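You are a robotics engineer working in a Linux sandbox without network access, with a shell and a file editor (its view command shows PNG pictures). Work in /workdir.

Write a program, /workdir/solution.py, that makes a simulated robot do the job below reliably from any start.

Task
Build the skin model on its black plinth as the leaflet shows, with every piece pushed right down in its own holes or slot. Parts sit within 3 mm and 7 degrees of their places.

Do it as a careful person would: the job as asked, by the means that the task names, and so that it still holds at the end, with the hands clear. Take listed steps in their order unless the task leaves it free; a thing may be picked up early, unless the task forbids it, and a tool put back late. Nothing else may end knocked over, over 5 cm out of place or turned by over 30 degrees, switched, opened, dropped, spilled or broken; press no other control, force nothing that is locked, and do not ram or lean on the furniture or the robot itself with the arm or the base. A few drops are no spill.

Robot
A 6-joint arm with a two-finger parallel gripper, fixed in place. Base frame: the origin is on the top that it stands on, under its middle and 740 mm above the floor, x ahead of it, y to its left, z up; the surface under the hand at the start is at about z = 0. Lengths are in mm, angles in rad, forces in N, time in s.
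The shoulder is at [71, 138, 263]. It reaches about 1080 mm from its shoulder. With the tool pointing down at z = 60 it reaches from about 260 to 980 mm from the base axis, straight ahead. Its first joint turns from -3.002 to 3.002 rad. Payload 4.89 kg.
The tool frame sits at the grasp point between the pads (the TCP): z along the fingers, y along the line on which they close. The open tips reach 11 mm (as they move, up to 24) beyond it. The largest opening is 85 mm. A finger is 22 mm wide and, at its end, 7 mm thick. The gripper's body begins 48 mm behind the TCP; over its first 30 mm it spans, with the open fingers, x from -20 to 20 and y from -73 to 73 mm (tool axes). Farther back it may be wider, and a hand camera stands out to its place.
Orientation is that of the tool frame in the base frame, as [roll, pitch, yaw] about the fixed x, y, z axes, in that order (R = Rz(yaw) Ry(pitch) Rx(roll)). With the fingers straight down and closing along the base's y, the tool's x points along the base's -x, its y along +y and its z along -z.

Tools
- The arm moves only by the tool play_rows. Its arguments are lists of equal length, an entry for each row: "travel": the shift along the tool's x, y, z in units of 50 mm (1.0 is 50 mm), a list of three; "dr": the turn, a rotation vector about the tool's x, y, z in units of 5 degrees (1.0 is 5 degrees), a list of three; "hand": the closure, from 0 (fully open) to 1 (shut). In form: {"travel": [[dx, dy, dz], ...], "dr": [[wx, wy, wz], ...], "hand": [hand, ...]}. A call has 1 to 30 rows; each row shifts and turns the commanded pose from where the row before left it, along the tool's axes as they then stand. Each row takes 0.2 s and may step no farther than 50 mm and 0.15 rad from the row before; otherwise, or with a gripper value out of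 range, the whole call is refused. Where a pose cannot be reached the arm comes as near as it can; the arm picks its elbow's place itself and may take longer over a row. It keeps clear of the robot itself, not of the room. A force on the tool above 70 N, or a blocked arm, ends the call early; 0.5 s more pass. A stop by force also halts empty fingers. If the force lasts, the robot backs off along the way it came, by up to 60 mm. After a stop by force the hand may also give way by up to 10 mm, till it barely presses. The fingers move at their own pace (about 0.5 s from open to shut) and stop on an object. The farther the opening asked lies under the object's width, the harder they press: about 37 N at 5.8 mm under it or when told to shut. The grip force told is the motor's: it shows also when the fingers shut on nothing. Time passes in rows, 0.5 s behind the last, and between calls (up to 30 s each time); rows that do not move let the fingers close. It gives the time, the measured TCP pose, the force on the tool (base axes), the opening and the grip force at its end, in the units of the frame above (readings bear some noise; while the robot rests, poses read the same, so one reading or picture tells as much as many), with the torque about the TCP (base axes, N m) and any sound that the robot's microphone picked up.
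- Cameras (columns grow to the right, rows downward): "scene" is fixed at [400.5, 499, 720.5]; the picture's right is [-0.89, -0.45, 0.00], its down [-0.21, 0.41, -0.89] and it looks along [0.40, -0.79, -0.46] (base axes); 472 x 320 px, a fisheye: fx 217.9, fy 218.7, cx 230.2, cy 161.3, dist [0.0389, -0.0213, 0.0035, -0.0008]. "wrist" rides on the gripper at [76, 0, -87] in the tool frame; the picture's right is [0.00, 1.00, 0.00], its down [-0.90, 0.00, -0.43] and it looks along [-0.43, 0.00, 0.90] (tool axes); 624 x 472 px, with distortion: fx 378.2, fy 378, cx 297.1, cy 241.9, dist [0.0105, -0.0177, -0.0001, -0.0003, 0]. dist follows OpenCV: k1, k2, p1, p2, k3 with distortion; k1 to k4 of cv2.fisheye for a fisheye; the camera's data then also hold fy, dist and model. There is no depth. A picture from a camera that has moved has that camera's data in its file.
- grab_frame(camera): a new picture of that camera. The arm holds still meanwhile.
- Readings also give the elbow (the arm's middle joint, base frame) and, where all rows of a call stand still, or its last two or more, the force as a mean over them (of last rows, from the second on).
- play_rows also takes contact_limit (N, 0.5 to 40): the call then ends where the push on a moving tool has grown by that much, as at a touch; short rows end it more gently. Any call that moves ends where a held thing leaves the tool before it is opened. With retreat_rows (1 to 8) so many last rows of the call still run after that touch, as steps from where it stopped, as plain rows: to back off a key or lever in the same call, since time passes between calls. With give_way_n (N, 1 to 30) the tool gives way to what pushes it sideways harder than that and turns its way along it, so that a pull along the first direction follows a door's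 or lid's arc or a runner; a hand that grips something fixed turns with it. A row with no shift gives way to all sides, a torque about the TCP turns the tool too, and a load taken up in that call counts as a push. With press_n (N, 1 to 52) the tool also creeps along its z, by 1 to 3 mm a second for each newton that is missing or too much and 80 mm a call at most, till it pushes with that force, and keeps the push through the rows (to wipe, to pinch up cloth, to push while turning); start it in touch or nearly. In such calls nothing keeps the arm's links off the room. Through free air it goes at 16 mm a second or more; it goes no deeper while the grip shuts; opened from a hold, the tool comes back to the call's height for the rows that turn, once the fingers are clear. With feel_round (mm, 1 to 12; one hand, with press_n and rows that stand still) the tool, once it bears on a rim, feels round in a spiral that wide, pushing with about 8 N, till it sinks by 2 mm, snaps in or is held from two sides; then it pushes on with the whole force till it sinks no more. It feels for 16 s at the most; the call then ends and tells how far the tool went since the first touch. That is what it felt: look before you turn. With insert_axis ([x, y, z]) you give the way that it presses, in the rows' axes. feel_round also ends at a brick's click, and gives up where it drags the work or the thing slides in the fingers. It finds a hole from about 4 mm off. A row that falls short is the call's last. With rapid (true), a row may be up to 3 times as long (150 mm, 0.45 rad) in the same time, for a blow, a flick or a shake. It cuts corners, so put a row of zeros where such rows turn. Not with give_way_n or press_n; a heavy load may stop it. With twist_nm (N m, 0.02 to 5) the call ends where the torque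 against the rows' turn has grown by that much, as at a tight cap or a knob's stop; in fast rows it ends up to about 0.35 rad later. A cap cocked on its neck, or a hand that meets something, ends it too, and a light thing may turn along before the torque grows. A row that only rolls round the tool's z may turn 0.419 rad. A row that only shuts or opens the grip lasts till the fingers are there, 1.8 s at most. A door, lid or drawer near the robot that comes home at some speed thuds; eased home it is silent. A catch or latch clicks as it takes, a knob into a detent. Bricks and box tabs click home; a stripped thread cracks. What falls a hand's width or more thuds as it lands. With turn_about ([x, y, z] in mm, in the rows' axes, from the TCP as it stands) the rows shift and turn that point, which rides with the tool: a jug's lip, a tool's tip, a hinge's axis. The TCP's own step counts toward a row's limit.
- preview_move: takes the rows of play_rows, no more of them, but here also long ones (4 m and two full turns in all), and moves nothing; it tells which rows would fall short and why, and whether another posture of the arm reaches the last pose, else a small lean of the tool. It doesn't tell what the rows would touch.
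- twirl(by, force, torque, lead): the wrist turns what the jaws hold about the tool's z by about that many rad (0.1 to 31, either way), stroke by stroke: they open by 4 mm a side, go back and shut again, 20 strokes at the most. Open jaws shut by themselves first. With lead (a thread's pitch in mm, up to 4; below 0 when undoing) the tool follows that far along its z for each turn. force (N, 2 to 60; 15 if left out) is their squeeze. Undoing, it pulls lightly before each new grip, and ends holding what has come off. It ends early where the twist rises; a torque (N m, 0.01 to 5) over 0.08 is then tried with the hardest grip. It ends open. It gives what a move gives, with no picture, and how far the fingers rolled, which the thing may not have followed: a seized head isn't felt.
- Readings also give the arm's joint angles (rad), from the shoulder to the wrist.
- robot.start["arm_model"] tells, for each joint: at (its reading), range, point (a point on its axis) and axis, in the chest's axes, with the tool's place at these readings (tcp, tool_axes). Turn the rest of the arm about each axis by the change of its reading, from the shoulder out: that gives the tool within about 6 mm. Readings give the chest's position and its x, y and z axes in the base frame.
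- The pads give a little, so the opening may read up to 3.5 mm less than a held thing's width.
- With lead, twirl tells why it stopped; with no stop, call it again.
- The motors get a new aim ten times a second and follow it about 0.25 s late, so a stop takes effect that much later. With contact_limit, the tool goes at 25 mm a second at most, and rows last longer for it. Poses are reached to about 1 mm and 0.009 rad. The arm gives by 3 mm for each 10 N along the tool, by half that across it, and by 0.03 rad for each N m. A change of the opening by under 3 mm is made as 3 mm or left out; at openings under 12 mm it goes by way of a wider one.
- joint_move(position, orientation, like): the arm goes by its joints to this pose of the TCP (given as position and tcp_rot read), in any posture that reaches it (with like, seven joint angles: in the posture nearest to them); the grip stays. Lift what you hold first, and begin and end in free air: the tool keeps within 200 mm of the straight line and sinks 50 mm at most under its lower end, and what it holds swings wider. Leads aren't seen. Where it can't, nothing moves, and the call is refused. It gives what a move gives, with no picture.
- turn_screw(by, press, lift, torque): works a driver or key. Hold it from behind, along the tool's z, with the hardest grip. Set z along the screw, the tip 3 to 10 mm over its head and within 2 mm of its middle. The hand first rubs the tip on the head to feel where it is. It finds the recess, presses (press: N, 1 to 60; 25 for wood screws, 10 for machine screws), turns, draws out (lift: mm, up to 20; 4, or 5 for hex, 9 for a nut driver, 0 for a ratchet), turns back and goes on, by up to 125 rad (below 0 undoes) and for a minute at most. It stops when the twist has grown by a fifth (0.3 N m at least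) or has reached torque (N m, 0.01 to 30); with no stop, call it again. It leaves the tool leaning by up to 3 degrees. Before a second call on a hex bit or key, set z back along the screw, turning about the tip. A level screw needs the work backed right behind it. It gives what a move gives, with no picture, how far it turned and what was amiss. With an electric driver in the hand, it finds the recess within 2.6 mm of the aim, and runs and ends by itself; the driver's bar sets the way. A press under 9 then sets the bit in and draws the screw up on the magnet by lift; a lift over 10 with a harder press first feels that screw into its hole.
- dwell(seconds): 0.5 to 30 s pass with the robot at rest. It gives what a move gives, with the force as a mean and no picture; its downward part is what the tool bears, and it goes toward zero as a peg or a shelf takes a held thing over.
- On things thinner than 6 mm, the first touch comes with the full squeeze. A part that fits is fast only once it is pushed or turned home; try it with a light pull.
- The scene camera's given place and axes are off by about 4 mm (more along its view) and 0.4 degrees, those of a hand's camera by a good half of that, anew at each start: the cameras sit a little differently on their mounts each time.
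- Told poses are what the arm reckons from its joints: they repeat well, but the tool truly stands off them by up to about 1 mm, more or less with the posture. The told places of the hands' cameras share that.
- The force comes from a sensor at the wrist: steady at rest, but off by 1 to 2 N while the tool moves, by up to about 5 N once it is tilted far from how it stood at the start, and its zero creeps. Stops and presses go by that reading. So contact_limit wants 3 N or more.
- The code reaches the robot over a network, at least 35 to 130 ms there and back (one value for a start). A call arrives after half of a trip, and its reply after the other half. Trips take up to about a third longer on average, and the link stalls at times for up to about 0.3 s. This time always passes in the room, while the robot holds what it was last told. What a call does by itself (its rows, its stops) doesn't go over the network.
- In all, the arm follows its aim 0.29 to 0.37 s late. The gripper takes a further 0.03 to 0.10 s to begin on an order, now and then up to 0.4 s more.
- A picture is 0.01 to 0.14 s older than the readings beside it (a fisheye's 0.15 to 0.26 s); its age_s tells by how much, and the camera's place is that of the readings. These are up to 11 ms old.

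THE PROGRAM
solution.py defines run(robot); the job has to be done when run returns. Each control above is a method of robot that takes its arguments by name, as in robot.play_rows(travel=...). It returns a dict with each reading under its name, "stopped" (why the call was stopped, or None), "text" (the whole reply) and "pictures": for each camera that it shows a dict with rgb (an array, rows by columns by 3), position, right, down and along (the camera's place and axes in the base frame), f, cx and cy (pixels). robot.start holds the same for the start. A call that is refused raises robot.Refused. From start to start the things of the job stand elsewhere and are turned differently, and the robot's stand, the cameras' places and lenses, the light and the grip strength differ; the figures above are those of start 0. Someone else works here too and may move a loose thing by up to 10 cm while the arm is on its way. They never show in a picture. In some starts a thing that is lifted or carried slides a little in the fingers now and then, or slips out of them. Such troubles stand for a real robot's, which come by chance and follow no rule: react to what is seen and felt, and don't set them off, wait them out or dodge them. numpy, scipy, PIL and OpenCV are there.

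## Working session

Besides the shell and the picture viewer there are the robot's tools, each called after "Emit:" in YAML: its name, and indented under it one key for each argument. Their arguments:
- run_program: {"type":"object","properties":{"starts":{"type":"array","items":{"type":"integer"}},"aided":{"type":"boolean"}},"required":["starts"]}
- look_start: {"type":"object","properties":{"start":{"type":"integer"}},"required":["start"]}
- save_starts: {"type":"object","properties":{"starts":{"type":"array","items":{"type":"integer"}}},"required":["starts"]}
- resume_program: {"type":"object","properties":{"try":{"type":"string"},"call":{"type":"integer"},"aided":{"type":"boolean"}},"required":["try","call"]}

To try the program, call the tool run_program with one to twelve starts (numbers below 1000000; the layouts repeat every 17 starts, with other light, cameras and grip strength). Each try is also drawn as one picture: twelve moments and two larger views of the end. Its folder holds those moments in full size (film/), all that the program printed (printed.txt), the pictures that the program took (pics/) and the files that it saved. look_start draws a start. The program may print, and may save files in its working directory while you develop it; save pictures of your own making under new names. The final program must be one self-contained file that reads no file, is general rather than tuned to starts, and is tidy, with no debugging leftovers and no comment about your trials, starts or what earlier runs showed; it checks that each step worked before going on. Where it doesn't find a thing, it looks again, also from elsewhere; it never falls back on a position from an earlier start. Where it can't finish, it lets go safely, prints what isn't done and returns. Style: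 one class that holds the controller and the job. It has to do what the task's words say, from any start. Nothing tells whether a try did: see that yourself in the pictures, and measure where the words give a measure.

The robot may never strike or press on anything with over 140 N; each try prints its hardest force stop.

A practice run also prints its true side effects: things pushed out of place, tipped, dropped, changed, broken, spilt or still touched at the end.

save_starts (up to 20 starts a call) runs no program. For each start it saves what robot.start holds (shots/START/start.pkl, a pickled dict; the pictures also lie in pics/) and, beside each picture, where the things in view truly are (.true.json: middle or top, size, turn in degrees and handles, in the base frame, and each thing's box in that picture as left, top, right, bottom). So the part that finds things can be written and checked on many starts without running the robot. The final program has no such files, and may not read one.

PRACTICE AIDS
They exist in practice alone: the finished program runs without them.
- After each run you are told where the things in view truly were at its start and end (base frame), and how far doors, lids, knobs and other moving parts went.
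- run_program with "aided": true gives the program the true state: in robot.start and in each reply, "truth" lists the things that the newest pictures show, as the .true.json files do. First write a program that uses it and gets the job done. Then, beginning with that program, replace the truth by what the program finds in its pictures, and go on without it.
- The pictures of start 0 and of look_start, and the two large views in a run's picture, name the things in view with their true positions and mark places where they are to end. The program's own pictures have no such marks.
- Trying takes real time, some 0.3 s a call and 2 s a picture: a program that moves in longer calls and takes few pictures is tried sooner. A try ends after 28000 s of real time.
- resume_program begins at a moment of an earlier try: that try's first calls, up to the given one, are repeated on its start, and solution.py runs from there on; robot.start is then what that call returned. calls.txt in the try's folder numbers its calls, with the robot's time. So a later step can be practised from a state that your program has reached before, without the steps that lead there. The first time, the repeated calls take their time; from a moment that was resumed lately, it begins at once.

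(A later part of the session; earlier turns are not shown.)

```bash
cd /workdir && cat src/f_job.py
```

```text
# ---------------------------------------------------------------- the job

FIXTURES = ["parts tray", "plinth", "layer tray", "leaflet"]
LAYERS = ["fat layer", "dermis layer", "epidermis layer"]
SMALL = [name for name in SEATS if name not in LAYERS]
DENSITY = 7.5e-6  # weight of a piece, in N per cubic mm of its bounding box


class SkinModelBuilder:
    """Drives the arm, keeps track of where everything is, and builds the model.

    A step that does not work out raises RuntimeError; the piece is then looked for and tried again.
    """

    def __init__(self, robot):
        self.robot = robot
        self.shapes = catalogue()
        self.grasps = {name: grasps_of(form) for name, form in self.shapes.items() if form.grips}
        self.poses, self.since, self.lost, self.built = {}, {}, {}, []
        self.views, self.mount = [], np.eye(4)
        self.held, self.closure, self.leaflet_home = None, 0.0, None
        self.read(robot.start)
        self.aim = self.last_stop = self.tool

    # ------------------------------------------------------------ what is where

    def solids(self, *without):
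        return [solid for name, frame in self.poses.items() if name not in without
                for solid in solids_at(self.shapes[name], frame)]

    def span(self, leaflet):
        """The base angles that keep the shoulder off the leaflet, were it at this pose."""
        edge = skin(self.shapes["leaflet"].solids[0], 10.0)
        edge = edge[edge[:, 2] > ROOT[2] - 75]
        return base_span(carry(leaflet, edge), joints_for(self.tool[None])[0][0, 0])

    def room(self, *without):
        guarded = "leaflet" in self.poses
        load = carry(self.held.pose, self.shapes[self.held.name].points) if self.held else NO_LOAD
        return Record(solids=FURNITURE + self.solids(*without), gap=round(self.gap), load=load,
                      span=self.span(self.poses["leaflet"]) if guarded else (-np.pi, np.pi))

    def seat(self, name):
        carrier, place = SEATS[name]
        return self.poses[carrier] @ pose(place)

    def middle(self, name):
        return carry(self.poses[name], self.shapes[name].middle)

    def set_pose(self, name, frame):
        """Notes a thing's pose; the plinth and what is built on it move as one."""
        model = ["plinth"] + self.built
        if self.built and name in model and name not in SMALL:
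            change = frame @ inverse(self.poses[name])
            self.poses.update({piece: change @ self.poses[piece] for piece in model})
        self.poses[name] = frame

    # ------------------------------------------------------------ moving

    def read(self, reply):
        self.tool = pose(reply["position"], Rotation.from_euler("xyz", reply["tcp_rot"]).as_matrix())
        self.gap = float(reply["finger_gap"])
        self.force = np.array(reply["contact_force"], float)
        self.pull = -reply.get("mean force", self.force)[2]

    def play(self, poses, **options):
        """Sends poses as rows. Gives whether they all ran."""
        for first in range(0, len(poses), 30):
            chunk = poses[first:first + 30]
            rows = [inverse(a) @ b for a, b in zip([self.aim] + chunk, chunk)]
            reply = self.robot.play_rows(travel=[(row[:3, 3] / 50).tolist() for row in rows],
                                         dr=[np.degrees(twist(np.eye(4), row) / 5).tolist() for row in rows],
                                         hand=[self.closure] * len(rows), **options)
            self.read(reply)
            astray = np.linalg.norm(chunk[-1][:3, 3] - self.tool[:3, 3]) > 8
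            ran = not (reply["stopped"] or astray or np.linalg.norm(twist(self.tool, chunk[-1])) > 0.06)
            self.aim = chunk[-1] if ran else self.tool
            if self.held and self.closure == 1 and self.gap < 0.4 * self.held.gap:
                self.note_drop()
            if not ran:
                return False
        return True

    def note_drop(self):
        name, self.held = self.held.name, None
        self.lost[name] = self.tool[:3, 3] * (1, 1, 0)
        raise RuntimeError(f"the {name} slipped out of the fingers")

    def move(self, legs, step=46.0, **options):
        """Follows legs of poses, with a short halt after each. Gives whether the arm got there."""
        poses = [self.aim]
        for leg in legs:
            steps = paced(poses[-1:] + leg, step)
            poses += steps + steps[-1:]
        ran = self.play(poses[1:], **options)
        if np.linalg.norm(self.aim[:3, 3] - self.tool[:3, 3]) > 1.8:
            self.aim = self.tool
        return ran

    def reach(self, goals):
        """Goes to the first of some poses that has a free way. Gives whether the arm got there."""
        room = self.room()
        if np.isinf(path_margin([self.aim], room)):
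            self.move([[self.last_stop]], 7.0, contact_limit=10)
        legs = next(filter(None, (plan_route(self.aim, goal, room) for goal in goals)), None)
        if legs is None or not self.move(legs):
            return False
        self.last_stop = legs[-1][-1]
        return True

    def travel(self, goal):
        if not self.reach([goal]):
            raise RuntimeError("the arm's way is not free")

    def settle(self, goal):
        """Goes straight to a nearby pose and trims off what the arm misses it by."""
        self.move([[goal]], 12.0)
        for _ in range(3):
            shift, rotation = goal[:3, 3] - self.tool[:3, 3], twist(self.tool, goal)
            if np.linalg.norm(shift[:2]) < 0.55 and np.linalg.norm(rotation) < 0.009:
                break
            self.play([stepped(self.aim, 0.6 * shift, 0.6 * rotation, self.aim[:3, 3])] * 2)

    def rise(self, height):
        self.move([[moved(self.aim, height * Z)]], 14.0)

    def lower(self, height, limit=5.0):
        """Goes down to a height of the tool, or till something is touched. Gives the height left."""
        depth = max(self.tool[2, 3] - height, 0.5)
        self.play(paced([self.aim, moved(self.aim, -depth * Z)], 4.0), contact_limit=limit)
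        return self.tool[2, 3] - height

    def press(self, force, shift=0 * X, **options):
        """Pushes straight down with a force, perhaps going sideways meanwhile, then eases off."""
        down = self.aim[:3, :3].T @ -Z
        rows = [self.aim] * 5 + paced([self.aim, moved(self.aim, shift)], 3.0)
        self.play(rows, press_n=force, insert_axis=down.tolist(), **options)
        self.aim = self.tool
        self.play([moved(self.aim, max(self.force[2], 0) / 2.6 * Z)] * 2)
        self.aim = self.tool

    def weigh(self):
        """The downward pull on the tool at rest."""
        self.play([self.aim] * 5)
        return self.pull

    def set_gap(self, gap):
        self.closure = float(np.clip(1 - gap / OPEN, 0, 1))
        self.play([self.aim] * 2)

    # ------------------------------------------------------------ looking

    def snap(self):
        view = make_view(self.robot.grab_frame(camera="wrist")["pictures"]["wrist"], self.tool, self.gap, self.mount)
        if self.held:
            view.load = solids_at(self.shapes[self.held.name], self.tool @ self.held.pose)
        for old in self.views[:-8]:
            old.maps.clear()
        view.number = len(self.views)
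        self.views.append(view)
        return view

    def look(self, points, distance, slant, count, without=()):
        """Takes pictures of some points from different sides."""
        views = []
        for _ in range(count):
            earlier = [view.tool for view in views]
            if self.reach(plan_views(points, distance, slant, self.aim, earlier, self.solids(*without), self.room())):
                views.append(self.snap())
        return views

    def best_views(self, name, count):
        """The nearest pictures that show a thing where it lies now."""
        middle = self.middle(name)
        views = [view for view in self.views[self.since[name]:]
                 if np.all(np.abs(project(view, middle) - view.centre) < 0.9 * view.centre)]
        return sorted(views, key=lambda view: np.linalg.norm(view.camera[:3, 3] - middle))[:count]

    def blockers(self, name, frame):
        """The solids that may hide a thing at this pose."""
        if name != "plinth" or not self.built:
            return self.solids(name)
        change = frame @ inverse(self.poses[name])
        riding = [solid for piece in self.built for solid in solids_at(self.shapes[piece], change @ self.poses[piece])]
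        return self.solids(name, *self.built) + riding

    def refit(self, name, frame, views, slack=2.0, reaches=(6, 4, 3, 2, 2)):
        """Fits a thing near a pose; slack is how far off that pose may be."""
        form, expected = self.shapes[name], frame
        if form.small:
            spread = (slack, slack, slack, 3 * slack, 3 * slack, 0.1 if form.symmetry > 2 else 3 * slack)
        elif name in LAYERS and name not in self.built:
            spread = (slack, slack, slack, slack / 2, slack / 2, slack / 2)
        else:
            spread = (slack, slack, 0.4, 0.05, 0.05, slack / 3)
            expected = flat(*frame[:2, 3], self.seat(name)[2, 3] if name in LAYERS else 0.0, heading(frame))
        return fit(form, frame, views, self.blockers(name, frame), spread, reaches, frame[:3, :3], expected)

    def at_rest(self, name, result, views):
        """The same fit with the piece standing or lying squarely, where the pictures bear that out."""
        form, frame = self.shapes[name], result.pose
        axis = frame[:3, {"tab": 1, "layer": np.abs(frame[2, :3]).argmax()}.get(form.kind, 2)]
        rests = (0, 180) if form.kind == "tab" else RESTS.get(form.kind, ())
        excess = min((angle_between(axis, Z) - rest for rest in rests), key=abs, default=90)
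        if abs(excess) > (15 if form.small else 2):
            return result
        frame = stepped(frame, 0, unit(np.cross(axis, Z)) * np.radians(excess), carry(frame, form.middle))
        drop = height_over_floor(carry(frame, form.points), [TABLE] + self.solids(name))
        on_floor = form.kind in ("tab", "hair") and abs(drop) < 6
        yaw = 0.1 if form.symmetry > 2 and abs(frame[2, 2]) > 0.9 else 3.0
        square = fit(form, moved(frame, -drop * on_floor * Z), views, self.blockers(name, frame),
                     (2, 2, 0.1 if on_floor else 2, 0.03, 0.03, yaw), (6, 4, 3, 2, 2))
        return square if square.match > result.match - (0.1 if on_floor else 0.035) else result

    def oddness(self, name, frame):
        """By how much a piece at this pose would sink into things, float over them or be off balance."""
        form = self.shapes[name]
        points = carry(frame, form.points)
        gaps = clearance(points, 0, [TABLE] + self.solids(name))
        if frame[2, 2] > 0.97 and points[:, 2].min() > 0:
            gaps = np.where(form.points[:, 2] <= form.entry, np.maximum(gaps, 0), gaps)
        support = cv2.convexHull(points[gaps < max(gaps.min(), 0) + 3, :2].astype(np.float32))
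        overhang = -cv2.pointPolygonTest(support, carry(frame, form.middle)[:2].tolist(), True)
        return max(abs(gaps.min()) - 2, 0) + np.clip(overhang - 3, 0, 4) / 2

    def starts(self, name, views, centre, radius):
        """Rough poses at which a thing might be."""
        form, strayed = self.shapes[name], name in self.since
        others = [other for other in self.poses if other in SEATS and other != name and form.small
                  and (self.shapes[other].small or self.shapes[other].colour == form.colour)]
        covers = [carry(self.poses[other], self.shapes[other].points) for other in others]
        if "leaflet" in self.poses and name != "leaflet":
            covers.append(carry(self.poses["leaflet"], self.shapes["leaflet"].outlines[0].points))
        floors = range(4, 112 if strayed else 40, 8) if name in SEATS else (0,)
        places = spot(form, views, centre, radius, covers, floors, 3 if form.small else 7)
        places = [place for score, place in places if score > max(0.12, 0.6 * places[0][0])]
        if form.small:
            shifts = (-14, 0, 14) if form.kind == "hair" else (0,)
            blobs = [blob(form, views, place[:3, 3], covers) for place in places]
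            frames = [pose(middle + shift * long_axis - axes @ form.middle, axes) for middle, long_axis in blobs
                      for axes, shift in product(resting_axes(form, long_axis), shifts)]
            frames += [self.poses["parts tray"] @ pose(place) for place in RACKS.get(form.kind, ())]
        elif name in LAYERS and strayed:
            frames = [place @ pose((form.size[2] - np.abs(axes[2, 1:]) @ form.size[1:] / 2) * Z - axes @ form.middle, axes)
                      for place, axes in product(places[:3], resting_axes(form))]
            middles = [(*blob(form, views, place[:3, 3], covers)[0][:2], form.size[0] / 2 + 2) for place in places[:1]]
            frames += [pose(middle - axes @ form.middle, axes) for middle, axes in product(middles, ON_END)]
        else:
            frames = [place @ flat(0, 0, 0, yaw) for place, yaw in product(places, (0, 180))]
        return frames + ([self.seat(name)] if strayed and name in SEATS and SEATS[name][0] in self.poses else [])

    def worth(self, name, result):
        """How believable a fit is; not at all where another piece of its size is known to be."""
        peers = [other for other in (SMALL if name in SMALL else LAYERS) if other != name and other in self.poses]
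        taken = [solid for other in peers for solid in solids_at(self.shapes[other], self.poses[other])]
        if name in SEATS and clearance(carry(result.pose, self.shapes[name].middle), 0, taken) < 0:
            return 0.0
        oddness = self.oddness(name, result.pose) if name in SMALL else 0.0
        return result.match * result.seen / (result.seen + 20) - 0.03 * oddness

    def search(self, name, views, centre, radius):
        """Seeks a thing in the pictures, and notes its pose if it is found."""
        worth, strayed = partial(self.worth, name), name in SEATS and name in self.since
        rough = [self.refit(name, frame, views, 8.0, (11, 7, 4)) for frame in self.starts(name, views, centre, radius)]
        fine = [self.refit(name, result.pose, views, 5.0) for result in sorted(rough, key=worth)[-6:]]
        best = max((self.at_rest(name, result, views) for result in fine), key=worth, default=None)
        if best is not None and name in LAYERS and strayed:
            middle = pose(self.shapes[name].middle)
            turned = [best.pose @ middle @ pose(axes=turn(axis, 180)) @ inverse(middle) for axis in (X, Y, Z)]
            best = max([best] + [self.refit(name, frame, views) for frame in turned],
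                       key=lambda result: evidence(result) + 8 * result.pose[2, 2])
        least = 0.25 if name == "parts tray" else 0.48 if strayed or name in FIXTURES else 0.36
        if best is None or worth(best) < least:
            return False
        self.set_pose(name, best.pose)
        self.since[name] = views[0].number
< truncated lines 277-432 >
... or np.linalg.norm(twist(tool, planned)) > 0.14:
            raise RuntimeError(f"the {name} does not lie as it seemed to")
        self.settle(moved(tool, 30 * Z))
        opening, pull = self.gap, self.weigh() + DENSITY * self.shapes[name].size.prod()
        blocked = self.lower(tool[2, 3]) > (4 if name in LAYERS else 2)
        if not blocked:
            self.set_gap(0)
        if blocked or not 0.75 * plan.width - 2 < self.gap < plan.width + 1.5:
            self.set_gap(opening)
            self.rise(45)
            shun(self.grasps[name], plan.number)
            self.study_neighbours(name)
            raise RuntimeError(f"the fingers missed the {name}")
        source = self.poses.pop(name)
        miss = inverse(self.tool) @ source @ plan.pick
        miss = pose(miss[:3, 3] * (1, 0, 1), turn(Y, np.degrees(twist(np.eye(4), miss)[1])))
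        self.held = Record(name=name, pose=miss @ inverse(plan.pick), spin=plan.place @ inverse(plan.pick),
                           gap=self.gap, width=plan.width, pull=pull)

    def lift(self):
        """Raises the held piece till it is free of what it stood on or in. If that hangs on, it is rocked loose."""
        name, start, room, heights = self.held.name, self.aim, self.room(), np.arange(12, 93, 4)
        gaps = [clearance(carry(moved(start, height * Z), room.load), 0, room.solids, 10.0).min() for height in heights]
        for angle in (0, 7, -7, 14, -14):
            rocked = stepped(start, 0, np.radians(angle) * start[:3, 1], (start @ self.held.pose)[:3, 3])
            if angle:
                self.move([[rocked]], 7.0, contact_limit=10)
            for height in (7, heights[np.argmax(gaps)]):
                self.move([[moved(rocked, height * Z)]], 12.0)
                if self.weigh() > self.held.pull + 2:
                    break
            else:
                return
            self.move([[start]], 7.0)
        self.release()
        raise RuntimeError(f"the {name} is caught on something")

    def tool_for(self, frame):
        """The tool pose that has the held piece at this pose."""
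        return frame @ self.held.spin @ inverse(self.held.pose)

    def check_hold(self, view, doubt):
        """Sees whether the piece has sunk or swivelled between the pads; in doubt, weaker signs of that will do."""
        form, frame, across = self.shapes[self.held.name], view.tool @ self.held.pose, view.tool[:3, 1]
        points = carry(self.held.pose, form.points)
        pinched = (np.abs(points[:, 0]) < 14) & (points[:, 2] < tip_reach(self.gap))
        gripped = changed(form, middle=form.points[pinched].mean(0)) if pinched.any() else form
        up = unit(Z - across * across[2])
        view.load, axes = [], np.c_[np.cross(across, up), across, up]
        kept = fit(gripped, frame, [view], [], (0.5, 0.3, 0.5, 0.2, 0.4, 0.2), (5, 3, 2, 2), axes)
        slips = list(product((0, 5), (0, 40, -40, 80, -80) if form.kind == "vessel" else (0,)))
        starts = [stepped(frame, -sink * up, np.radians(roll) * across, carry(frame, gripped.middle))
                  for sink, roll in slips]
        fits = [fit(gripped, start, [view], [], (0.6, 0.3, 5, 0.2, 5, 0.2), (16, 10, 6, 4, 3, 2, 2), axes)
                for start in starts]
        slid = fits[np.argmax([evidence(result) - 8 * bool(roll) for result, (_, roll) in zip(fits, slips)])]
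        gain = (evidence(slid) - evidence(kept)) / (max(slid.seen, kept.seen) + 12)
        if gain > (0.13 if doubt else 0.24) and slid.match > (0.75 if form.small else 0.65):
            self.held.pose = inverse(view.tool) @ slid.pose
        view.load = solids_at(form, view.tool @ self.held.pose)

    def release(self):
        name, frame = self.held.name, self.tool @ self.held.pose
        self.set_gap(self.widest_gap(self.tool, self.held.width, self.room()))
        self.held, self.poses[name], self.since[name] = None, frame, len(self.views)
        self.rise(45)

    def set_down(self, frame):
        """Lays the held piece down at a pose."""
        self.travel(moved(self.tool_for(frame), 25 * Z))
        self.check_hold(self.snap(), False)
        self.settle(moved(self.tool_for(frame), 10 * Z))
        self.lower(self.tool_for(frame)[2, 3] - 3, 3.5)
        self.release()

    def stow(self):
        """Lays the held piece in the layer tray, in whichever way its grasp allows."""
        room = changed(self.room(), gap=self.held.width + PLAY, load=NO_LOAD)
        places = [moved(place, drop * Z) for drop in (0, 6) for place in self.resting_places(self.held.name, 0)]
        costs = [end_costs(self.tool_for(place)[None], (0, 30), room)[0] for place in places]
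        if not np.isfinite(min(costs, default=np.inf)):
            raise RuntimeError(f"there is no place to lay the {self.held.name}")
        self.set_down(places[np.argmin(costs)])

    def line_up(self, doubt):
        """Hovers over the held piece's seat and sees where both are now. Gives the tool's pose at the seat."""
        name = self.held.name
        for again in (False, True):
            self.travel(moved(self.tool_for(self.seat(name)), (self.shapes[name].entry + 14) * Z))
            view = self.snap()
            self.check_hold(view, doubt)
            if self.confirm(SEATS[name][0], [view]) or again:
                return self.tool_for(self.seat(name))
            self.locate("plinth")

    def insert(self, drop):
        """Brings the held piece into its holes, pushes it down to within a drop of its seat and lets go."""
        name = self.held.name
        entry = self.shapes[name].entry - drop
        for count in range(3):
            goal = moved(self.line_up(count > 0), drop * Z)
            self.settle(moved(goal, (entry + 5) * Z))
            self.held.pull = self.weigh()
            touched = self.lower(goal[2, 3] - 2, 14.0 if name in LAYERS else 6.0) - 2
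            if touched > 4:
                self.press(12, feel_round=4)
            miss = (self.tool - goal)[:3, 3]
            if miss[2] < max(entry / 2, touched - 0.6 * entry) and np.hypot(*miss[:2]) < 7:
                self.press(8 if drop else 20)
                self.release()
                if name in LAYERS:
                    dragged = level(self.poses[name] @ pose(-np.array(SEATS[name][1])))
                    self.set_pose("plinth", moved(dragged, (self.poses["plinth"] - dragged)[2, 3] * Z))
                return
            self.lift()
        raise RuntimeError(f"the {name} does not go into its place")

    def drag(self, name):
        """Pulls a piece that the fingers cannot get round into the open, with the shut tips on its top."""
        tool, shift = plan_drag(carry(self.poses[name], self.shapes[name].points), self.room(name))
        if tool is None:
            raise RuntimeError(f"the {name} cannot be reached where it lies")
        self.set_gap(0)
        self.travel(moved(tool, 20 * Z))
        self.lower(tool[2, 3] - 8, 3.5)
        self.press(6, shift)
        self.poses[name], self.since[name] = moved(self.poses[name], shift), len(self.views)
        self.rise(40)
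        self.set_gap(OPEN)

    def resting_places(self, name, *more_tilts):
        """Roomy, handy poses in the layer tray, one for each way round, in which a piece may be laid down."""
        form, tray = self.shapes[name], self.poses["layer tray"]
        others = self.solids(name, "layer tray") + solids_at(self.shapes["layer tray"], tray)[1:]
        places = []
        for tilt, yaw in product(sorted({*RESTS[form.kind], *more_tilts} - {180}), range(0, 360, 45)):
            axes = turn(Z, yaw) @ turn(Y if form.kind in ("vessel", "layer") else X, tilt)
            foot = -axes @ form.middle * (1, 1, 0) + (4 - (form.points @ axes.T)[:, 2].min()) * Z
            frames = tray @ np.array([pose(foot + point, axes) for point in patch(0, 0, 0, 120, 160, 5, 3)])
            gaps = clearance(carry(frames, form.points), 0, others, 60.0).min(1)
            stretch = np.abs(np.linalg.norm(carry(frames, form.middle) - ROOT, axis=1) - 600)
            if gaps.max() > 5:
                places.append(frames[np.argmax(np.where(gaps > 5, gaps - stretch / 10, -np.inf))])
        return places

    def plan_move(self, name):
        """A grasp that takes a piece to its seat or else to the resting place, also given, that helps the most."""
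        plan = partial(plan_delivery, self.shapes[name], self.grasps[name], room=self.room(name))
        best, rest, least = plan(self.poses[name], self.seat(name)), None, np.inf
        for place in [] if best else self.resting_places(name):
            first = plan(self.poses[name], place, limit=least - 3)
            if first:
                second = plan(place, self.seat(name), limit=least - first.cost)
                cost = first.cost + (second.cost if second else 50)
                if cost < least:
                    best, rest, least = first, place, cost
        return best, rest

    def push_leaflet(self, target):
        """Takes the leaflet by its top edge and slides it along the table toward a target."""
        source = self.poses["leaflet"]
        plan = plan_transfer(self.shapes["leaflet"], self.grasps["leaflet"], source, target, self.room("leaflet"))
        if plan is None:
            raise RuntimeError("the leaflet cannot be grasped")
        shun(self.grasps["leaflet"], plan.number)
        tool = source @ plan.pick
        self.set_gap(40)
        self.travel(tool @ pose(-50 * Z))
        if self.move([[tool]], 5.0, contact_limit=5):
            self.set_gap(0)
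            self.move([[moved(self.aim, (target - source)[:3, 3] * (1, 1, 0))]], 5.0, contact_limit=8)
            self.set_gap(40)
            self.poses["leaflet"], self.since["leaflet"] = self.tool @ inverse(plan.pick), len(self.views)
        self.move([[self.aim @ pose(-50 * Z)]], 15.0)

    def slide_leaflet(self, target):
        """Moves the leaflet till it is seen at a target. Gives whether it is."""
        for _ in range(5):
            self.attempt(self.locate, "leaflet")
            if np.linalg.norm((target - self.poses["leaflet"])[:2, 3]) < 8:
                return True
            self.attempt(self.push_leaflet, target)
        return False

    def leaflet_aside(self):
        """Where the leaflet should stand to let the shoulder pass, or None if it does so already."""
        frame, form = self.poses["leaflet"], self.shapes["leaflet"]
        if self.span(frame) == (-np.pi, np.pi):
            return None
        others = STAND + self.solids("leaflet")
        wanted = min(clearance(carry(frame, form.points), 0, others).min() - 1, 15)
        for size, yaw in product(range(10, 170, 10), (0, 180, 15, 165, -15, -165, 30, 150)):
            shift = frame[:3, :3] @ turn(Z, yaw) @ X
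            way = np.array([moved(frame, shift * part) for part in np.linspace(0, size + 8, 8)])
            if (self.span(moved(frame, shift * size)) == (-np.pi, np.pi)
                    and clearance(carry(way, form.points), 0, others).min() > wanted):
                return way[-1]
        return None

    # ------------------------------------------------------------ building

    def attempt(self, step, *arguments):
        """Does a step. Gives whether it went through; a piece still in the hand afterwards is laid aside."""
        try:
            step(*arguments)
            return True
        except (RuntimeError, self.robot.Refused) as trouble:
            print(f"Trouble: {trouble}.")
        if self.held and step != self.stow:
            self.attempt(self.stow)
        return False

    def advance(self, name):
        """Looks at a piece. Notes it as built if it is in its seat, and otherwise brings it nearer to that."""
        views = self.locate(name)
        near = np.linalg.norm((self.poses[name] - self.seat(name))[:3, 3]) < 25
        if near and not self.confirm(SEATS[name][0], views):
            self.locate("plinth")
        height = self.height_over_seat(name, views)
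        if height < 2.5:
            self.built.append(name)
            return
        plan, rest = self.plan_move(name)
        if plan is None:
            self.drag(name)
            return
        self.grasp(name, plan)
        if height < self.shapes[name].entry - 4:
            self.press(40)
            self.release()
            return
        self.lift()
        if rest is None:
            self.insert(plan.drop)
        else:
            self.set_down(moved(rest, plan.drop * Z))

    def assemble(self):
        """Puts in what is missing, in the leaflet's order."""
        for name in SEATS:
            for _ in range(10):
                if name not in self.built and not self.held:
                    self.attempt(self.advance, name)
            if name not in self.built:
                raise RuntimeError(f"the {name} could not be put in")

    def inspect(self):
        """Looks the model over; a small piece that is not seen in its seat no longer counts as built."""
        points = carry(self.poses["plinth"], patch(0, 0, 70, 240, 90, 2, 4))
        views = self.look(points, 300, 35, 3, ["plinth"] + self.built)
        if not (views and self.confirm("plinth", views, 4.0)):
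            views = self.locate("plinth", 3)
        self.built = [name for name in self.built if name in LAYERS or self.height_over_seat(name, views) < 2.5]

    def work(self):
        self.survey()
        self.locate("leaflet")
        aside = self.leaflet_aside()
        if aside is not None:
            self.leaflet_home = self.poses["leaflet"]
            self.slide_leaflet(aside)
        self.study_tray("layer tray", LAYERS + ["layer tray"], 300, 6)
        self.calibrate(["plinth"] + [name for name in LAYERS if name in self.poses])
        self.study_tray("parts tray", ["parts tray"] + SMALL[::-1], 400, 4)
        for name in SEATS:
            if name not in self.poses:
                self.find(name)
        self.locate("plinth")
        self.assemble()
        self.inspect()
        self.assemble()

    def let_go(self):
        if self.held:
            self.lower(0.0, 3.5)
            self.release()

    def return_leaflet(self):
        if self.leaflet_home is not None and not self.slide_leaflet(self.leaflet_home):
            print("Not done: the leaflet is not back in its place.")

    def park(self):
        self.set_gap(OPEN)
        if "plinth" in self.poses:
            self.look(self.middle("plinth")[None], 400, 25, 1, ["plinth"] + self.built)

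    def build(self):
        """Does the whole job, leaves the table in order and tells what is not done."""
        for step in (self.work, self.let_go, self.return_leaflet, self.park):
            try:
                self.attempt(step)
            except LookupError as trouble:
                print(f"Giving up: {trouble}.")
        missing = [name for name in SEATS if name not in self.built]
        print(f"Not done: {', '.join(missing)}." if missing else "The skin model is built.")


def run(robot):
    SkinModelBuilder(robot).build()
```

```bash
cd /workdir && sed -n 274,436p src/f_job.py
```

```text
            return False
        self.set_pose(name, best.pose)
        self.since[name] = views[0].number
        self.lost.pop(name, None)
        return True

    def confirm(self, name, fresh, slack=2.0):
        """Refines a thing's pose with new pictures. Gives whether they show it there."""
        frame = self.poses[name]
        rolls = (0, 40, -40, 81, -81) if self.shapes[name].kind == "vessel" and len(fresh) > 1 else (0,)
        starts = [stepped(frame, 0, np.radians(roll) * frame[:3, 1], carry(frame, TUBE)) for roll in rolls]
        if name not in SMALL:
            starts.append(self.refit(name, frame, fresh, 5.0, (14, 9, 6)).pose)
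        fits = [self.refit(name, start, fresh, slack) for start in starts]
        best = int(np.argmax([evidence(result) - 8 * bool(number) for number, result in enumerate(fits)]))
        result, views = fits[best], fresh
        if result.seen < 10 or result.match < (0.55 if name in SEATS else 0.45):
            return False
        if name != "plinth" and name not in self.built:
            both = fresh + [view for view in self.best_views(name, 4) if view.number < fresh[0].number][:3]
            joint = self.refit(name, starts[best], both, slack)
            if np.dot(joint.matches[:len(fresh)], joint.counts[:len(fresh)]) > 0.8 * result.match * result.seen:
                result, views = joint, both
            else:
                self.since[name] = fresh[0].number
        self.set_pose(name, self.at_rest(name, result, views).pose)
        return True

    def height_over_seat(self, name, views):
        """How far the pictures show a piece proud of its seat; infinite if it does not stand in line with its holes."""
        form, seat, blockers = self.shapes[name], self.seat(name), self.solids(name)
        offset = self.middle(name) - carry(seat, form.middle)
        if np.linalg.norm(offset[:2]) > 20:
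            return np.inf
        spread = (2, 2, 4, 0.5, 0.5, 0.1 if form.symmetry > 2 else 1.5)
        upright = max((fit(form, moved(seat, shift), views, blockers, spread) for shift in (0 * Z, offset)),
                      key=evidence)
        free = self.refit(name, self.poses[name], views)
        miss = (upright.pose - seat)[:3, 3]
        if upright.match < 0.55 or evidence(upright) < 0.6 * evidence(free) or np.hypot(*miss[:2]) > 6 or miss[2] < -5:
            return np.inf
        self.poses[name] = upright.pose
        return miss[2]

    def find(self, name):
        """Seeks a thing anew: first round its last place, then farther and farther over the table."""
        known = name if name in self.poses else "parts tray" if name in SMALL else "layer tray"
        centre = self.lost.get(name, self.middle(known) * (1, 1, 0))
        if not self.held:
            self.set_gap(OPEN)
        ring = [centre + turn(Z, yaw) @ X * 280 for yaw in range(0, 360, 60)]
        for spot_at in [centre, centre] + ring + [self.middle(other) * (1, 1, 0) for other in FIXTURES[:3]]:
            views = self.look((spot_at + 20 * Z)[None], 380, 22, 3, [name])
            if views and self.search(name, views, spot_at, 220):
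                return
        raise LookupError(f"the {name} is nowhere to be seen")

    def locate(self, name, count=2):
        """Makes sure of a thing's pose from close by. Gives the pictures."""
        form = self.shapes[name]
        for _ in range(4):
            if name in self.poses and name not in self.lost:
                points = carry(self.poses[name], np.vstack([part.points for part in form.outlines]))
                views = self.look(points, 200 + 0.4 * form.size.max(), 38 if form.small else 25, count, [name])
                if views and self.confirm(name, views, 2.0 if name in SEATS else 4.0):
                    return views
            self.find(name)
            if name == "epidermis layer":
                self.read_print(name)
        raise RuntimeError(f"the {name} cannot be made out")

    def read_print(self, name):
        """Tells from its printed sides which way up the epidermis is, as its holes look alike from both faces."""
        form, views = self.shapes[name], []
        for _ in range(3):
            views += self.look(carry(self.poses[name], form.points), 230, 55, 2, [name])
            balance = scallop_balance(self.poses[name], views, self.solids(name)) if self.confirm(name, views) else 0.0
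            if balance < -1:
                self.poses[name] = self.poses[name] @ pose(2 * form.middle, turn(Y, 180))
            if abs(balance) > 1:
                return

    def survey(self):
        """Finds the large things from high up; at first the arm's base rests, as the leaflet may be in its way."""
        base = np.degrees(joints_for(self.tool[None])[0][0, 0])
        self.rise(max(420 - self.tool[2, 3], 1))
        for swing in (0, 35, -35):
            facing = turn(Z, base + swing)
            for yaw, lean in ((130, 15), (70, 10), (35, 30), (0, 0), (-35, 30), (-70, 10), (-120, 15)):
                axes = facing @ turn(Z, yaw) @ turn(Y, -lean) @ DOWN
                if self.reach([pose(ROOT + facing @ (370, SIDE, 537) + HAND * axes[:, 2], axes)]):
                    self.snap()
            for name in FIXTURES:
                if name not in self.poses and self.search(name, self.views, 350 * X, 900):
                    self.calibrate(list(self.poses))
            if len(self.poses) == len(FIXTURES):
                return
        raise RuntimeError("the plinth, the trays and the leaflet are not all in sight")

    def calibrate(self, names):
        """Learns how the camera sits on the hand from pictures of the same things from several sides."""
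        trust = 1 / np.r_[[2.5] * 3, [0.005] * 3]
        for reach in (8, 6, 4, 3, 2, 2, 2):
            blocks = [np.c_[np.diag(trust), np.zeros((6, 6 * len(names)))]]
            values = [-trust * np.r_[self.mount[:3, 3], twist(np.eye(4), self.mount)]]
            for number, name in enumerate(names):
                form, frame = self.shapes[name], self.poses[name]
                rows, wanted = prior_equations(form, frame, level(frame), (9, 9, 3, 0.1, 0.1, 5), np.eye(3))
                equations = [(rows, np.zeros((6, 6)), wanted)]
                equations += [edge_equations(view, form, frame, self.solids(name), reach)[:3] for view in self.views]
                for by_shape, by_camera, wanted in equations:
                    blocks.append(np.c_[by_camera, np.kron(np.eye(len(names))[number], by_shape)])
                    values.append(wanted)
            steps = np.linalg.lstsq(np.vstack(blocks), np.concatenate(values), rcond=None)[0].reshape(-1, 6)
            self.mount = self.mount @ stepped(np.eye(4), steps[0, :3], steps[0, 3:], np.zeros(3))
            for name, step in zip(names, steps[1:]):
                self.poses[name] = stepped(self.poses[name], step[:3], step[3:], self.middle(name))
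            for view in self.views:
                view.camera = view.told @ self.mount
        for view in self.views:
            view.maps.clear()
        for name in filter(self.poses.__contains__, FIXTURES):
            self.poses[name] = self.refit(name, self.poses[name], self.best_views(name, 5), 4.0).pose

    def study_tray(self, tray, names, distance, count):
        """Takes a closer look at a tray, and seeks the named things in and round it."""
        views = self.look(carry(self.poses[tray], border(25, 180, 180)), distance, 25, count, [tray])
        for name in names if views else []:
            self.search(name, views, self.middle(tray), 40 if name == tray else 300)

    def study_neighbours(self, name):
        """Looks again at the loose pieces round one, as they may have been moved."""
        centre = self.middle(name)
        views = self.look(centre[None], 260, 30, 3, [name])
        for other in (LAYERS if name in LAYERS else SMALL) if views else ():
            if other not in self.built and not (other in self.poses and self.confirm(other, views)):
                self.search(other, views, centre, self.shapes[other].size.max() + 40)

    # ------------------------------------------------------------ handling

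    def widest_gap(self, tool, width, room):
        """The widest opening round a thing from which the fingers can close without meeting its neighbours."""
        gap = width + PLAY
        for wider in width + np.array([9, 12, 16]):
            if margins(tool[None], changed(room, gap=wider, load=NO_LOAD)).min() < 2.5:
                break
            gap = wider
        return gap

    def grasp(self, name, plan):
        """Closes the fingers on a thing with the planned grasp."""
        tool = self.poses[name] @ plan.pick
        self.set_gap(self.widest_gap(tool, plan.width, self.room(name)))
        self.travel(moved(tool, 45 * Z))
        planned, view = tool, self.snap()
        hidden = len(edge_points(view, self.shapes[name], self.poses[name], self.solids(name))[0]) < 15
        seen = hidden or self.confirm(name, [view])
        tool = self.poses[name] @ plan.pick
        if not seen or np.linalg.norm((tool - planned)[:3, 3]) > 4 or np.linalg.norm(twist(tool, planned)) > 0.14:
            raise RuntimeError(f"the {name} does not lie as it seemed to")
        self.settle(moved(tool, 30 * Z))
        opening, pull = self.gap, self.weigh() + DENSITY * self.shapes[name].size.prod()
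        blocked = self.lower(tool[2, 3]) > (4 if name in LAYERS else 2)
```

```bash
cd /workdir && cat src/a_geometry.py src/b_shapes.py
```

```text
"""Builds the skin model on its plinth, step by step as its leaflet shows.

Every thing has a shape model that is fitted to the wrist camera's pictures. Grasps and paths are
planned round these shapes. Lengths are in mm, forces in N; a pose is a 4 x 4 matrix in the base frame.
"""
from functools import lru_cache, partial
from itertools import product
from types import SimpleNamespace as Record

import cv2
import numpy as np
from scipy.spatial.transform import Rotation

X, Y, Z = np.eye(3)
DOWN = np.diag([-1.0, 1.0, -1.0])


def changed(record, **fields):
    return Record(**vars(record) | fields)


# ---------------------------------------------------------------- poses

def turn(axis, degrees):
    return Rotation.from_rotvec(np.radians(degrees) * np.asarray(axis, float)).as_matrix()


def pose(position=(0, 0, 0), axes=np.eye(3)):
    result = np.eye(4)
    result[:3, :3], result[:3, 3] = axes, position
    return result


def flat(x, y, z=0.0, yaw=0.0):
    return pose((x, y, z), turn(Z, yaw))


def moved(frame, shift):
    result = frame.copy()
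    result[..., :3, 3] += shift
    return result


def carry(frame, points):
    """Points given in a frame, or in a stack of frames, expressed in the parent frame."""
    points = np.asarray(points, float)
    origin = frame[..., :3, 3] if points.ndim == 1 else frame[..., None, :3, 3]
    return points @ np.swapaxes(frame[..., :3, :3], -1, -2) + origin


def inverse(frame):
    return np.linalg.inv(frame)


def twist(start, end):
    """Rotation vector, in base axes, that takes the first pose's axes to the second's."""
    return Rotation.from_matrix(end[:3, :3] @ start[:3, :3].T).as_rotvec()


def stepped(frame, shift, rotation, pivot):
    axes = Rotation.from_rotvec(rotation).as_matrix()
    return pose(axes @ (frame[:3, 3] - pivot) + pivot + shift, axes @ frame[:3, :3])


def paced(path, step):
    """Poses at even steps along a path of poses, its first left out."""
    moves = [(b[:3, 3] - a[:3, 3], twist(a, b)) for a, b in zip(path, path[1:])]
    lengths = np.array([max(np.linalg.norm(shift) / step, np.linalg.norm(rotation) / 0.14, 1e-6)
                        for shift, rotation in moves])
    ends, poses = np.cumsum(lengths), []
    for along in np.linspace(0, ends[-1], int(np.ceil(ends[-1] - 1e-3)) + 1)[1:]:
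        k = min(np.searchsorted(ends, along), len(moves) - 1)
        share = 1 - (ends[k] - along) / lengths[k]
        poses.append(stepped(path[k], share * moves[k][0], share * moves[k][1], path[k][:3, 3]))
    return poses


def unit(vectors):
    return vectors / np.maximum(np.linalg.norm(vectors, axis=-1, keepdims=True), 1e-9)


def angle_between(a, b):
    return np.degrees(np.arccos(np.clip(np.sum(unit(a) * unit(b), axis=-1), -1, 1)))


def heading(frame):
    return np.degrees(np.arctan2(frame[1, 0], frame[0, 0]))


def level(frame):
    return flat(*frame[:3, 3], heading(frame))


# ---------------------------------------------------------------- shapes
# A shape has solids (for clearance), outlines (convex point sets whose edges are sought in pictures),
# probes (colour samples that pick it out on the table) and, if it is handled, grips.

def box(x, y, low, high, length, width, axes=np.eye(3)):
    half = np.array([length, width, high - low]) / 2
    return Record(frame=pose((x, y, (low + high) / 2), axes), half=half, round=False)


def rod(x, y, low, high, radius, axes=np.eye(3)):
    solid = box(x, y, low, high, 2 * radius, 2 * radius, axes)
    solid.round = True
    return solid


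def corners(solid):
    return carry(solid.frame, np.array(list(product((-1, 1), repeat=3))) * solid.half)


def skin(solid, spacing=14.0):
    """Points spread over a solid's surface."""
    grid = np.array(list(product(*(np.linspace(-1, 1, int(2 * h / spacing) + 3) for h in solid.half))))
    grid = grid[np.abs(grid).max(1) == 1]
    if solid.round:
        grid[:, :2] /= np.maximum(np.linalg.norm(grid[:, :2], axis=1, keepdims=True), 1)
    return carry(solid.frame, grid * solid.half)


def lathe(profile, x=0.0, y=0.0, count=24):
    angles = np.linspace(0, 2 * np.pi, count, endpoint=False)
    return np.array([(x + radius * np.cos(a), y + radius * np.sin(a), z) for radius, z in profile for a in angles])


def patch(x, y, z, length, width, across=2, along=2):
    return np.array([(x + a, y + b, z) for a in np.linspace(-length, length, along) / 2
                     for b in np.linspace(-width, width, across) / 2])


def border(z, length, width, count=6):
    points = patch(0, 0, z, length, width, count, count)
    return points[np.abs(points[:, :2] / (length / 2, width / 2)).max(1) > 0.999]


def outline(points, colour, joined=False, face=None, weight=1.0):
    """Joined outlines make up one silhouette; one that lies in a face is given that face's outward normal."""
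    return Record(points=points, colour=colour, joined=joined, face=face, weight=weight)


def grip(frame, width, contact, foci, tilts, depths, shifts=(0,), cost=0.0):
    """Fingers close along a frame's y, on contact points (x, z), with their tips round one of the foci (x, z)."""
    return Record(frame=frame, width=width, contact=np.insert(np.array(contact, float), 1, 0, axis=1),
                  ways=list(product(foci, tilts, depths, shifts)), cost=cost)


def shape(kind, solids, outlines, probes, grips=(), symmetry=1, colour=None, entry=0.0):
    points = np.vstack([skin(solid) for solid in solids])
    return Record(kind=kind, small=kind in ("plug", "vessel", "hair", "tab"), solids=solids, outlines=outlines,
                  probes=probes, grips=grips, symmetry=symmetry, colour=colour, entry=entry, points=points,
                  middle=(points.min(0) + points.max(0)) / 2, size=np.ptp(points, axis=0))


def layer(colour, length, height, holes, entry):
    """A block with holes (x, y, radius) through it, those for the posts first."""
    body = box(0, 0, 0, height, length, 56)
    points = skin(body, 40.0)
    outlines = [outline(points[points @ face > (points @ face).max() - 0.1], "any", face=face, weight=0.5)
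                for face in (X, -X, Y, -Y, Z, -Z)]
    outlines += [outline(lathe([(radius, z)], x, y), "shade", face=face)
                 for x, y, radius in holes for z, face in ((height, Z), (0, -Z))]
    probes = [("hole", np.array([(x, y, height) for x, y, _ in holes]), 0.6),
              (colour, patch(0, 0, height, length - 16, 36, 3, 7), 0.4),
              (colour, border(height, length + 24, 80), -0.2)]
    balance, grips = (holes[0][0] + holes[1][0]) / 4, []
    for (yaw, sign), roll in product(((0, 1), (180, -1)), (0, 90, 180, 270)):
        width, depth = (height, 56) if roll % 180 else (56, height)
        frame = body.frame @ pose(axes=turn(X, roll) @ turn(Z, yaw))
        contact = list(product(sign * np.arange(-70, 41, 2), np.arange(1, depth, 2) - depth / 2))
        for offset in (0, 20) if roll else (0, -10, 10, 20, 32):
            grips.append(grip(frame, width, contact, [(sign * (balance + offset), depth / 2)], range(-60, 61, 10),
                              (9, 12, 16, 22), cost=(offset / 20) ** 2))
    return shape("layer", [body], outlines, probes, grips, 1, colour, entry)


def blob_probes(colour, ring):
    return [(colour, lathe([(4, 0)], count=6), 1.0), (colour, lathe([(ring, 0)], count=12), -0.8)]


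def plug(colour, profile):
    """A round piece on a single peg."""
    top, radius = profile[-1][1], max(r for r, _ in profile)
    waist = [z for r, z in profile if r == radius]
    outlines = [outline(lathe(profile), colour, True), outline(lathe([(2.9, 0), (3.8, 1), (3.8, 12)]), colour, True)]
    spine = np.arange(waist[0], waist[-1] + 0.1, 0.5)
    foci = [(0, z) for z in np.linspace(waist[0] + 2, waist[-1] - 2, 2 if top < 30 else 3)]
    grips = [grip(pose(), 2 * radius, [(0, z) for z in spine], foci, range(-180, 180, 15), (2, 5, 8, 12), (-6, 0, 6))]
    return shape("plug", [rod(0, 0, 12, top, radius), rod(0, 0, 0, 12, 3.8)], outlines, blob_probes(colour, 32),
                 grips, 24, colour, 12.0)


TUBE = np.array([0, 0, 21.5])


def vessel(colour):
    lying = turn(X, 90)
    rail = box(0, 0, 12, 16, 10, 44)
    outlines = [outline(carry(pose(TUBE, lying), lathe([(7.5, -27), (7.5, 27)])), colour, True),
                outline(corners(rail), colour, True)]
    outlines += [outline(lathe([(2, 0), (2.5, 1), (2.5, 12)], 0, y), colour, True) for y in (-14, 14)]
    solids = [rod(0, 0, -5.5, 48.5, 7.5, lying), rail, rod(0, -14, 0, 12, 2.6), rod(0, 14, 0, 12, 2.6)]
    grips = [grip(pose(), 54, lathe([(6, 0)])[:, :2] + (0, 21.5), [(0, 21.5)], range(-180, 180, 10), (-2, 1, 4, 7),
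                  (-5, 0, 5)),
             grip(flat(0, 0, 0, 90), 15, [(x, 21.5) for x in range(-26, 27)], [(x, 21.5) for x in (-10, 0, 10)],
                  range(-45, 46, 15), (3, 6), cost=4.0)]
    return shape("vessel", solids, outlines, blob_probes(colour, 45), grips, 2, colour, 12.0)


def hair():
    outlines = [outline(lathe([(3.9, 13), (3.9, 72), (3.3, 89), (2.3, 99), (0.8, 106)]), "hair", True),
                outline(lathe([(2.5, 0), (4.2, 2.5), (4.2, 13)]), "root", True)]
    grips = [grip(pose(), 8, [(0, z) for z in range(56, 87)], [(0, 76)], range(-90, 91, 15), (2, 6, 11, 16),
                  (-8, -4, 0, 4, 8))]
    probes = [("hair", patch(0, 0, 0, 50, 0, 1, 9), 1.0), ("hair", patch(0, 0, 0, 50, 24, 2, 5), -1.6)]
    return shape("hair", [rod(0, 0, 0, 106, 4)], outlines, probes, grips, 24, "hair", 54.0)


def tab(colour):
    solids = [box(0, 0, 15, 36, 46, 6), box(0, 0, 0, 15, 16, 6)]
    grips = [grip(flat(0, 0, 0, 90), 46, list(product((-2, 2), range(16, 36))), [(0, 27)], range(-90, 91, 10),
                  np.arange(-4.5, 9.1, 1.5), (-5, 0, 5)),
             grip(pose(), 6, list(product(range(-22, 23, 2), range(16, 36, 2))), [(0, 27)], range(-60, 61, 15), (2, 8),
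                  cost=2.0),
             grip(pose(18 * Z, turn(X, 90)), 36, list(product(range(-8, 9), (-2, 2))), [(0, 0)], (0, -10, 10),
                  (-1.5, 0, 1.5), cost=6.0)]
    return shape("tab", solids, [outline(corners(solid), colour, True) for solid in solids],
                 blob_probes(colour, 40), grips, 2, colour, 12.0)


PLINTH_TOP, SLOT_TOP, POST_TOP = 18.0, 30.0, 99.0
SLOTS, SLOT_ROW = (-78.0, 12.0, 90.0), -45.0
POSTS, POST_ROW = (-113.0, -41.0), 35.0


def plinth():
    slab = box(0, 0, 0, PLINTH_TOP, 280, 125)
    solids = [slab] + [rod(x, POST_ROW, PLINTH_TOP, POST_TOP, 3.8) for x in POSTS]
    solids += [box(x, SLOT_ROW, PLINTH_TOP, SLOT_TOP, 26, 16) for x in SLOTS]
    outlines = [outline(corners(box(0, 0, -2, PLINTH_TOP - 1.5, 279, 124.2)), "shade", weight=0.4)]
    for x in SLOTS:
        outlines += [outline(patch(x, SLOT_ROW, SLOT_TOP, 25.8, 16), "light", face=Z),
                     outline(patch(x, SLOT_ROW, SLOT_TOP, 17, 6.9), "shade", face=Z)]
    probes = [("grey", patch(0, 10, 12, 260, 85, 4, 8), 0.4), ("grey", patch(0, -45, 12, 260, 24, 2, 4), 0.2),
              ("grey", border(12, 305, 150), -0.4), ("glint", np.array([(x, SLOT_ROW, SLOT_TOP) for x in SLOTS]), 0.4)]
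    return shape("plinth", solids, outlines, probes)


def tray_solids(length, width):
    solids = [box(0, 0, 0, 4, length, width)]
    solids += [box(0, side * (width / 2 - 2), 0, 14, length, 4) for side in (-1, 1)]
    return solids + [box(side * (length / 2 - 2), 0, 0, 14, 4, width) for side in (-1, 1)]


def tray_outline(length, width, colour):
    rim = [lathe([(10, 2), (10, 13)], x, y, 12) for x, y, _ in patch(0, 0, 0, length - 21, width - 21)]
    return outline(np.vstack(rim), colour)


RACKS = {"hair": [(x, 75, 4) for x in (-70, -35, 0)], "tab": [(x, 32, 4) for x in (-70, -5, 60)]}


def parts_tray():
    racks = [box(0, -15, 4, 18, 180, 36), box(58.5, -72, 4, 18.5, 75, 56), box(-35, 75, 4, 36, 110, 30)]
    solids = tray_solids(220, 220) + racks + [box(x, y, 4, 15, 27, 16.5) for x, y, _ in RACKS["tab"]]
    outlines = [tray_outline(220, 220, "teal")] + [outline(corners(rack), "grey") for rack in racks]
    probes = [("teal", patch(-45, -70, 10, 90, 50, 3, 4), 0.4), ("teal", patch(65, 78, 10, 60, 36, 2, 3), 0.3),
              ("teal", border(10, 208, 208), 0.3), ("teal", border(10, 250, 250), -0.4),
              ("teal", np.vstack([patch(0, -15, 18, 160, 16, 2, 5), patch(58, -72, 18, 50, 36)]), -0.4)]
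    return shape("tray", solids, outlines, probes)


def layer_tray():
    probes = [("grey", border(10, 268, 238, 9), 1.0), ("grey", border(10, 304, 274, 9), -1.0)]
    probes += [(colour, patch(0, 0, 10, 240, 210, 8, 6), 2.0) for colour in ("yellow", "pink")]
    return shape("tray", tray_solids(280, 250), [tray_outline(280, 250, "grey")], probes)


def leaflet():
    board = box(0, -19.5, -20, 285, 420, 4, turn(X, -29.7))
    solids = [board, box(0, 10, 0, 4, 420, 175)]
    solids += [box(x, y, 0, top, 4, 40) for x in (-126, 126) for y, top in ((-20, 130), (20, 160), (65, 120))]
    probes = [("white", carry(board.frame, patch(0, 0, h, 390, 0, 1, 9)), 0.25) for h in (-138, -50, 50, 138)]
    probes += [("white", patch(0, -115, 0, 390, 0, 1, 9), -0.4)]
    probes += [("white", carry(board.frame, patch(0, 0, h, 460, 0, 1, 2)), -0.2) for h in (-138, 0, 138)]
    grips = [grip(board.frame @ flat(0, 0, 0, yaw), 4, list(product(range(-99, 100, 3), range(110, 152, 3))),
                  [(x, 152.5) for x in (0, -40, 40, -80, 80)], (0, -20, 20), (22,)) for yaw in (0, 180)]
    return shape("leaflet", solids, [outline(corners(board), "white")], probes, grips)


def catalogue():
    """The shape of each thing, by name."""
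    def holes(middle, *rows):
        return [(x - middle, y, radius) for xs, y, radius in rows for x in xs]

    posts, hairs = (POSTS, 14, 4.2), ((-105, -78, -51), -13, 4.6)
    shapes = {
        "leaflet": leaflet(), "plinth": plinth(), "parts tray": parts_tray(), "layer tray": layer_tray(),
        "fat layer": layer("yellow", 250, 30, holes(0, posts, ((75, 108), 14, 3.1), ((75, 108), -14, 3.1)), 81.0),
        "dermis layer": layer("pink", 175, 40, holes(-37.5, posts, hairs, ((-7, 35), -13, 4.1), ((14,), 11, 4.1)), 51.0),
        "epidermis layer": layer("beige", 95, 14, holes(-77.5, posts, hairs, ((-77,), 14, 4.1)), 11.0),
        "artery": vessel("red"), "vein": vessel("blue"),
        "nerve ending": plug("green", [(8.4, 12), (8.4, 34), (7.3, 36.6), (5, 38.4), (1, 39)]),
        "oil gland": plug("orange", [(6, 12), (8.2, 14.5), (8.2, 33.3), (6.5, 35.8), (3, 36)]),
        "sweat gland": plug("purple", [(8.1, 12.5), (8.1, 33.2), (6, 36), (2.5, 38)]),
        "mole": plug("brown", [(8.5, 12), (8.5, 20.5), (7.3, 23), (4, 24.6), (1, 25)]),
        "epidermis tab": tab("beige"), "dermis tab": tab("pink"), "fat tab": tab("yellow")}
    return shapes | dict.fromkeys(STEPS[5], hair())


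# The leaflet's steps. Each piece has a carrier, and the place of its foot in the carrier's frame.
STEPS = [
    {"fat layer": ("plinth", (0, POST_ROW - 14, PLINTH_TOP))},
    {"dermis layer": ("plinth", (-37.5, POST_ROW - 14, PLINTH_TOP + 30))},
    {"epidermis layer": ("plinth", (-77.5, POST_ROW - 14, PLINTH_TOP + 70))},
    {"artery": ("fat layer", (75, 0, 18)), "vein": ("fat layer", (108, 0, 18))},
    {"mole": ("epidermis layer", (0.5, 14, 2)), "oil gland": ("dermis layer", (30.5, -13, 28)),
     "nerve ending": ("dermis layer", (51.5, 11, 28)), "sweat gland": ("dermis layer", (72.5, -13, 28))},
    {"first hair": ("epidermis layer", (-27.5, -13, -40)), "second hair": ("epidermis layer", (-0.5, -13, -40)),
     "third hair": ("epidermis layer", (26.5, -13, -40))},
    {name: ("plinth", (x, SLOT_ROW, PLINTH_TOP)) for name, x in zip(("epidermis tab", "dermis tab", "fat tab"), SLOTS)}]
SEATS = {name: seat for step in STEPS for name, seat in step.items()}


def solids_at(form, frame):
    return [Record(frame=frame @ solid.frame, half=solid.half, round=solid.round) for solid in form.solids]


def clearance(points, radii, solids, limit=30.0):
    """Distance, up to limit, from each sphere to the nearest solid."""
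    cloud = points.reshape(-1, 3).astype(np.float32)
    reach = limit + np.max(radii)
    distance = np.full(len(cloud), reach, np.float32)
    low, high = cloud.min(0) - reach, cloud.max(0) + reach
    for solid in solids:
        centre, axes = solid.frame[:3, 3].astype(np.float32), solid.frame[:3, :3].astype(np.float32)
        extent = np.abs(axes) @ solid.half
        if np.any(centre + extent < low) or np.any(centre - extent > high):
            continue
        x, y, z = np.abs(axes.T @ (cloud - centre).T)
        half = solid.half.astype(np.float32)
        excess = [np.hypot(x, y) - half[0], z - half[2]] if solid.round else [x - half[0], y - half[1], z - half[2]]
        outside = np.sqrt(sum(np.maximum(e, 0) ** 2 for e in excess))
        distance = np.minimum(distance, outside + np.minimum(np.maximum.reduce(excess), 0))
    return np.minimum(distance.reshape(points.shape[:-1]) - radii, limit)


def height_over_floor(points, solids):
    """How high the lowest of some points is over the solids right under their middle."""
    middle = points.mean(0)
    column = middle - np.arange(0, middle[2] + 1, 0.25)[:, None] * Z
    return points[:, 2].min() - column[np.argmax(clearance(column, 0, solids) <= 0), 2]


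def in_sight(eyes, points, solids):
    """Whether the line from each point to its eye passes all solids, taken as boxes."""
    eyes, points = np.broadcast_arrays(eyes, points)
    if not solids or not points.size:
        return np.ones(points.shape[:-1], bool)
    frames, half = inverse(np.array([s.frame for s in solids])), np.array([s.half for s in solids])[:, None]
    start = carry(frames, points.reshape(-1, 3))
    way = carry(frames, eyes.reshape(-1, 3)) - start
    way = np.where(np.abs(way) < 1e-6, 1e-6, way)
    a, b = (-half - start) / way, (half - start) / way
    enter, leave = np.minimum(a, b).max(-1), np.maximum(a, b).min(-1)
    return ~np.any((enter < leave) & (leave > 0.01) & (enter < 1), 0).reshape(points.shape[:-1])
```

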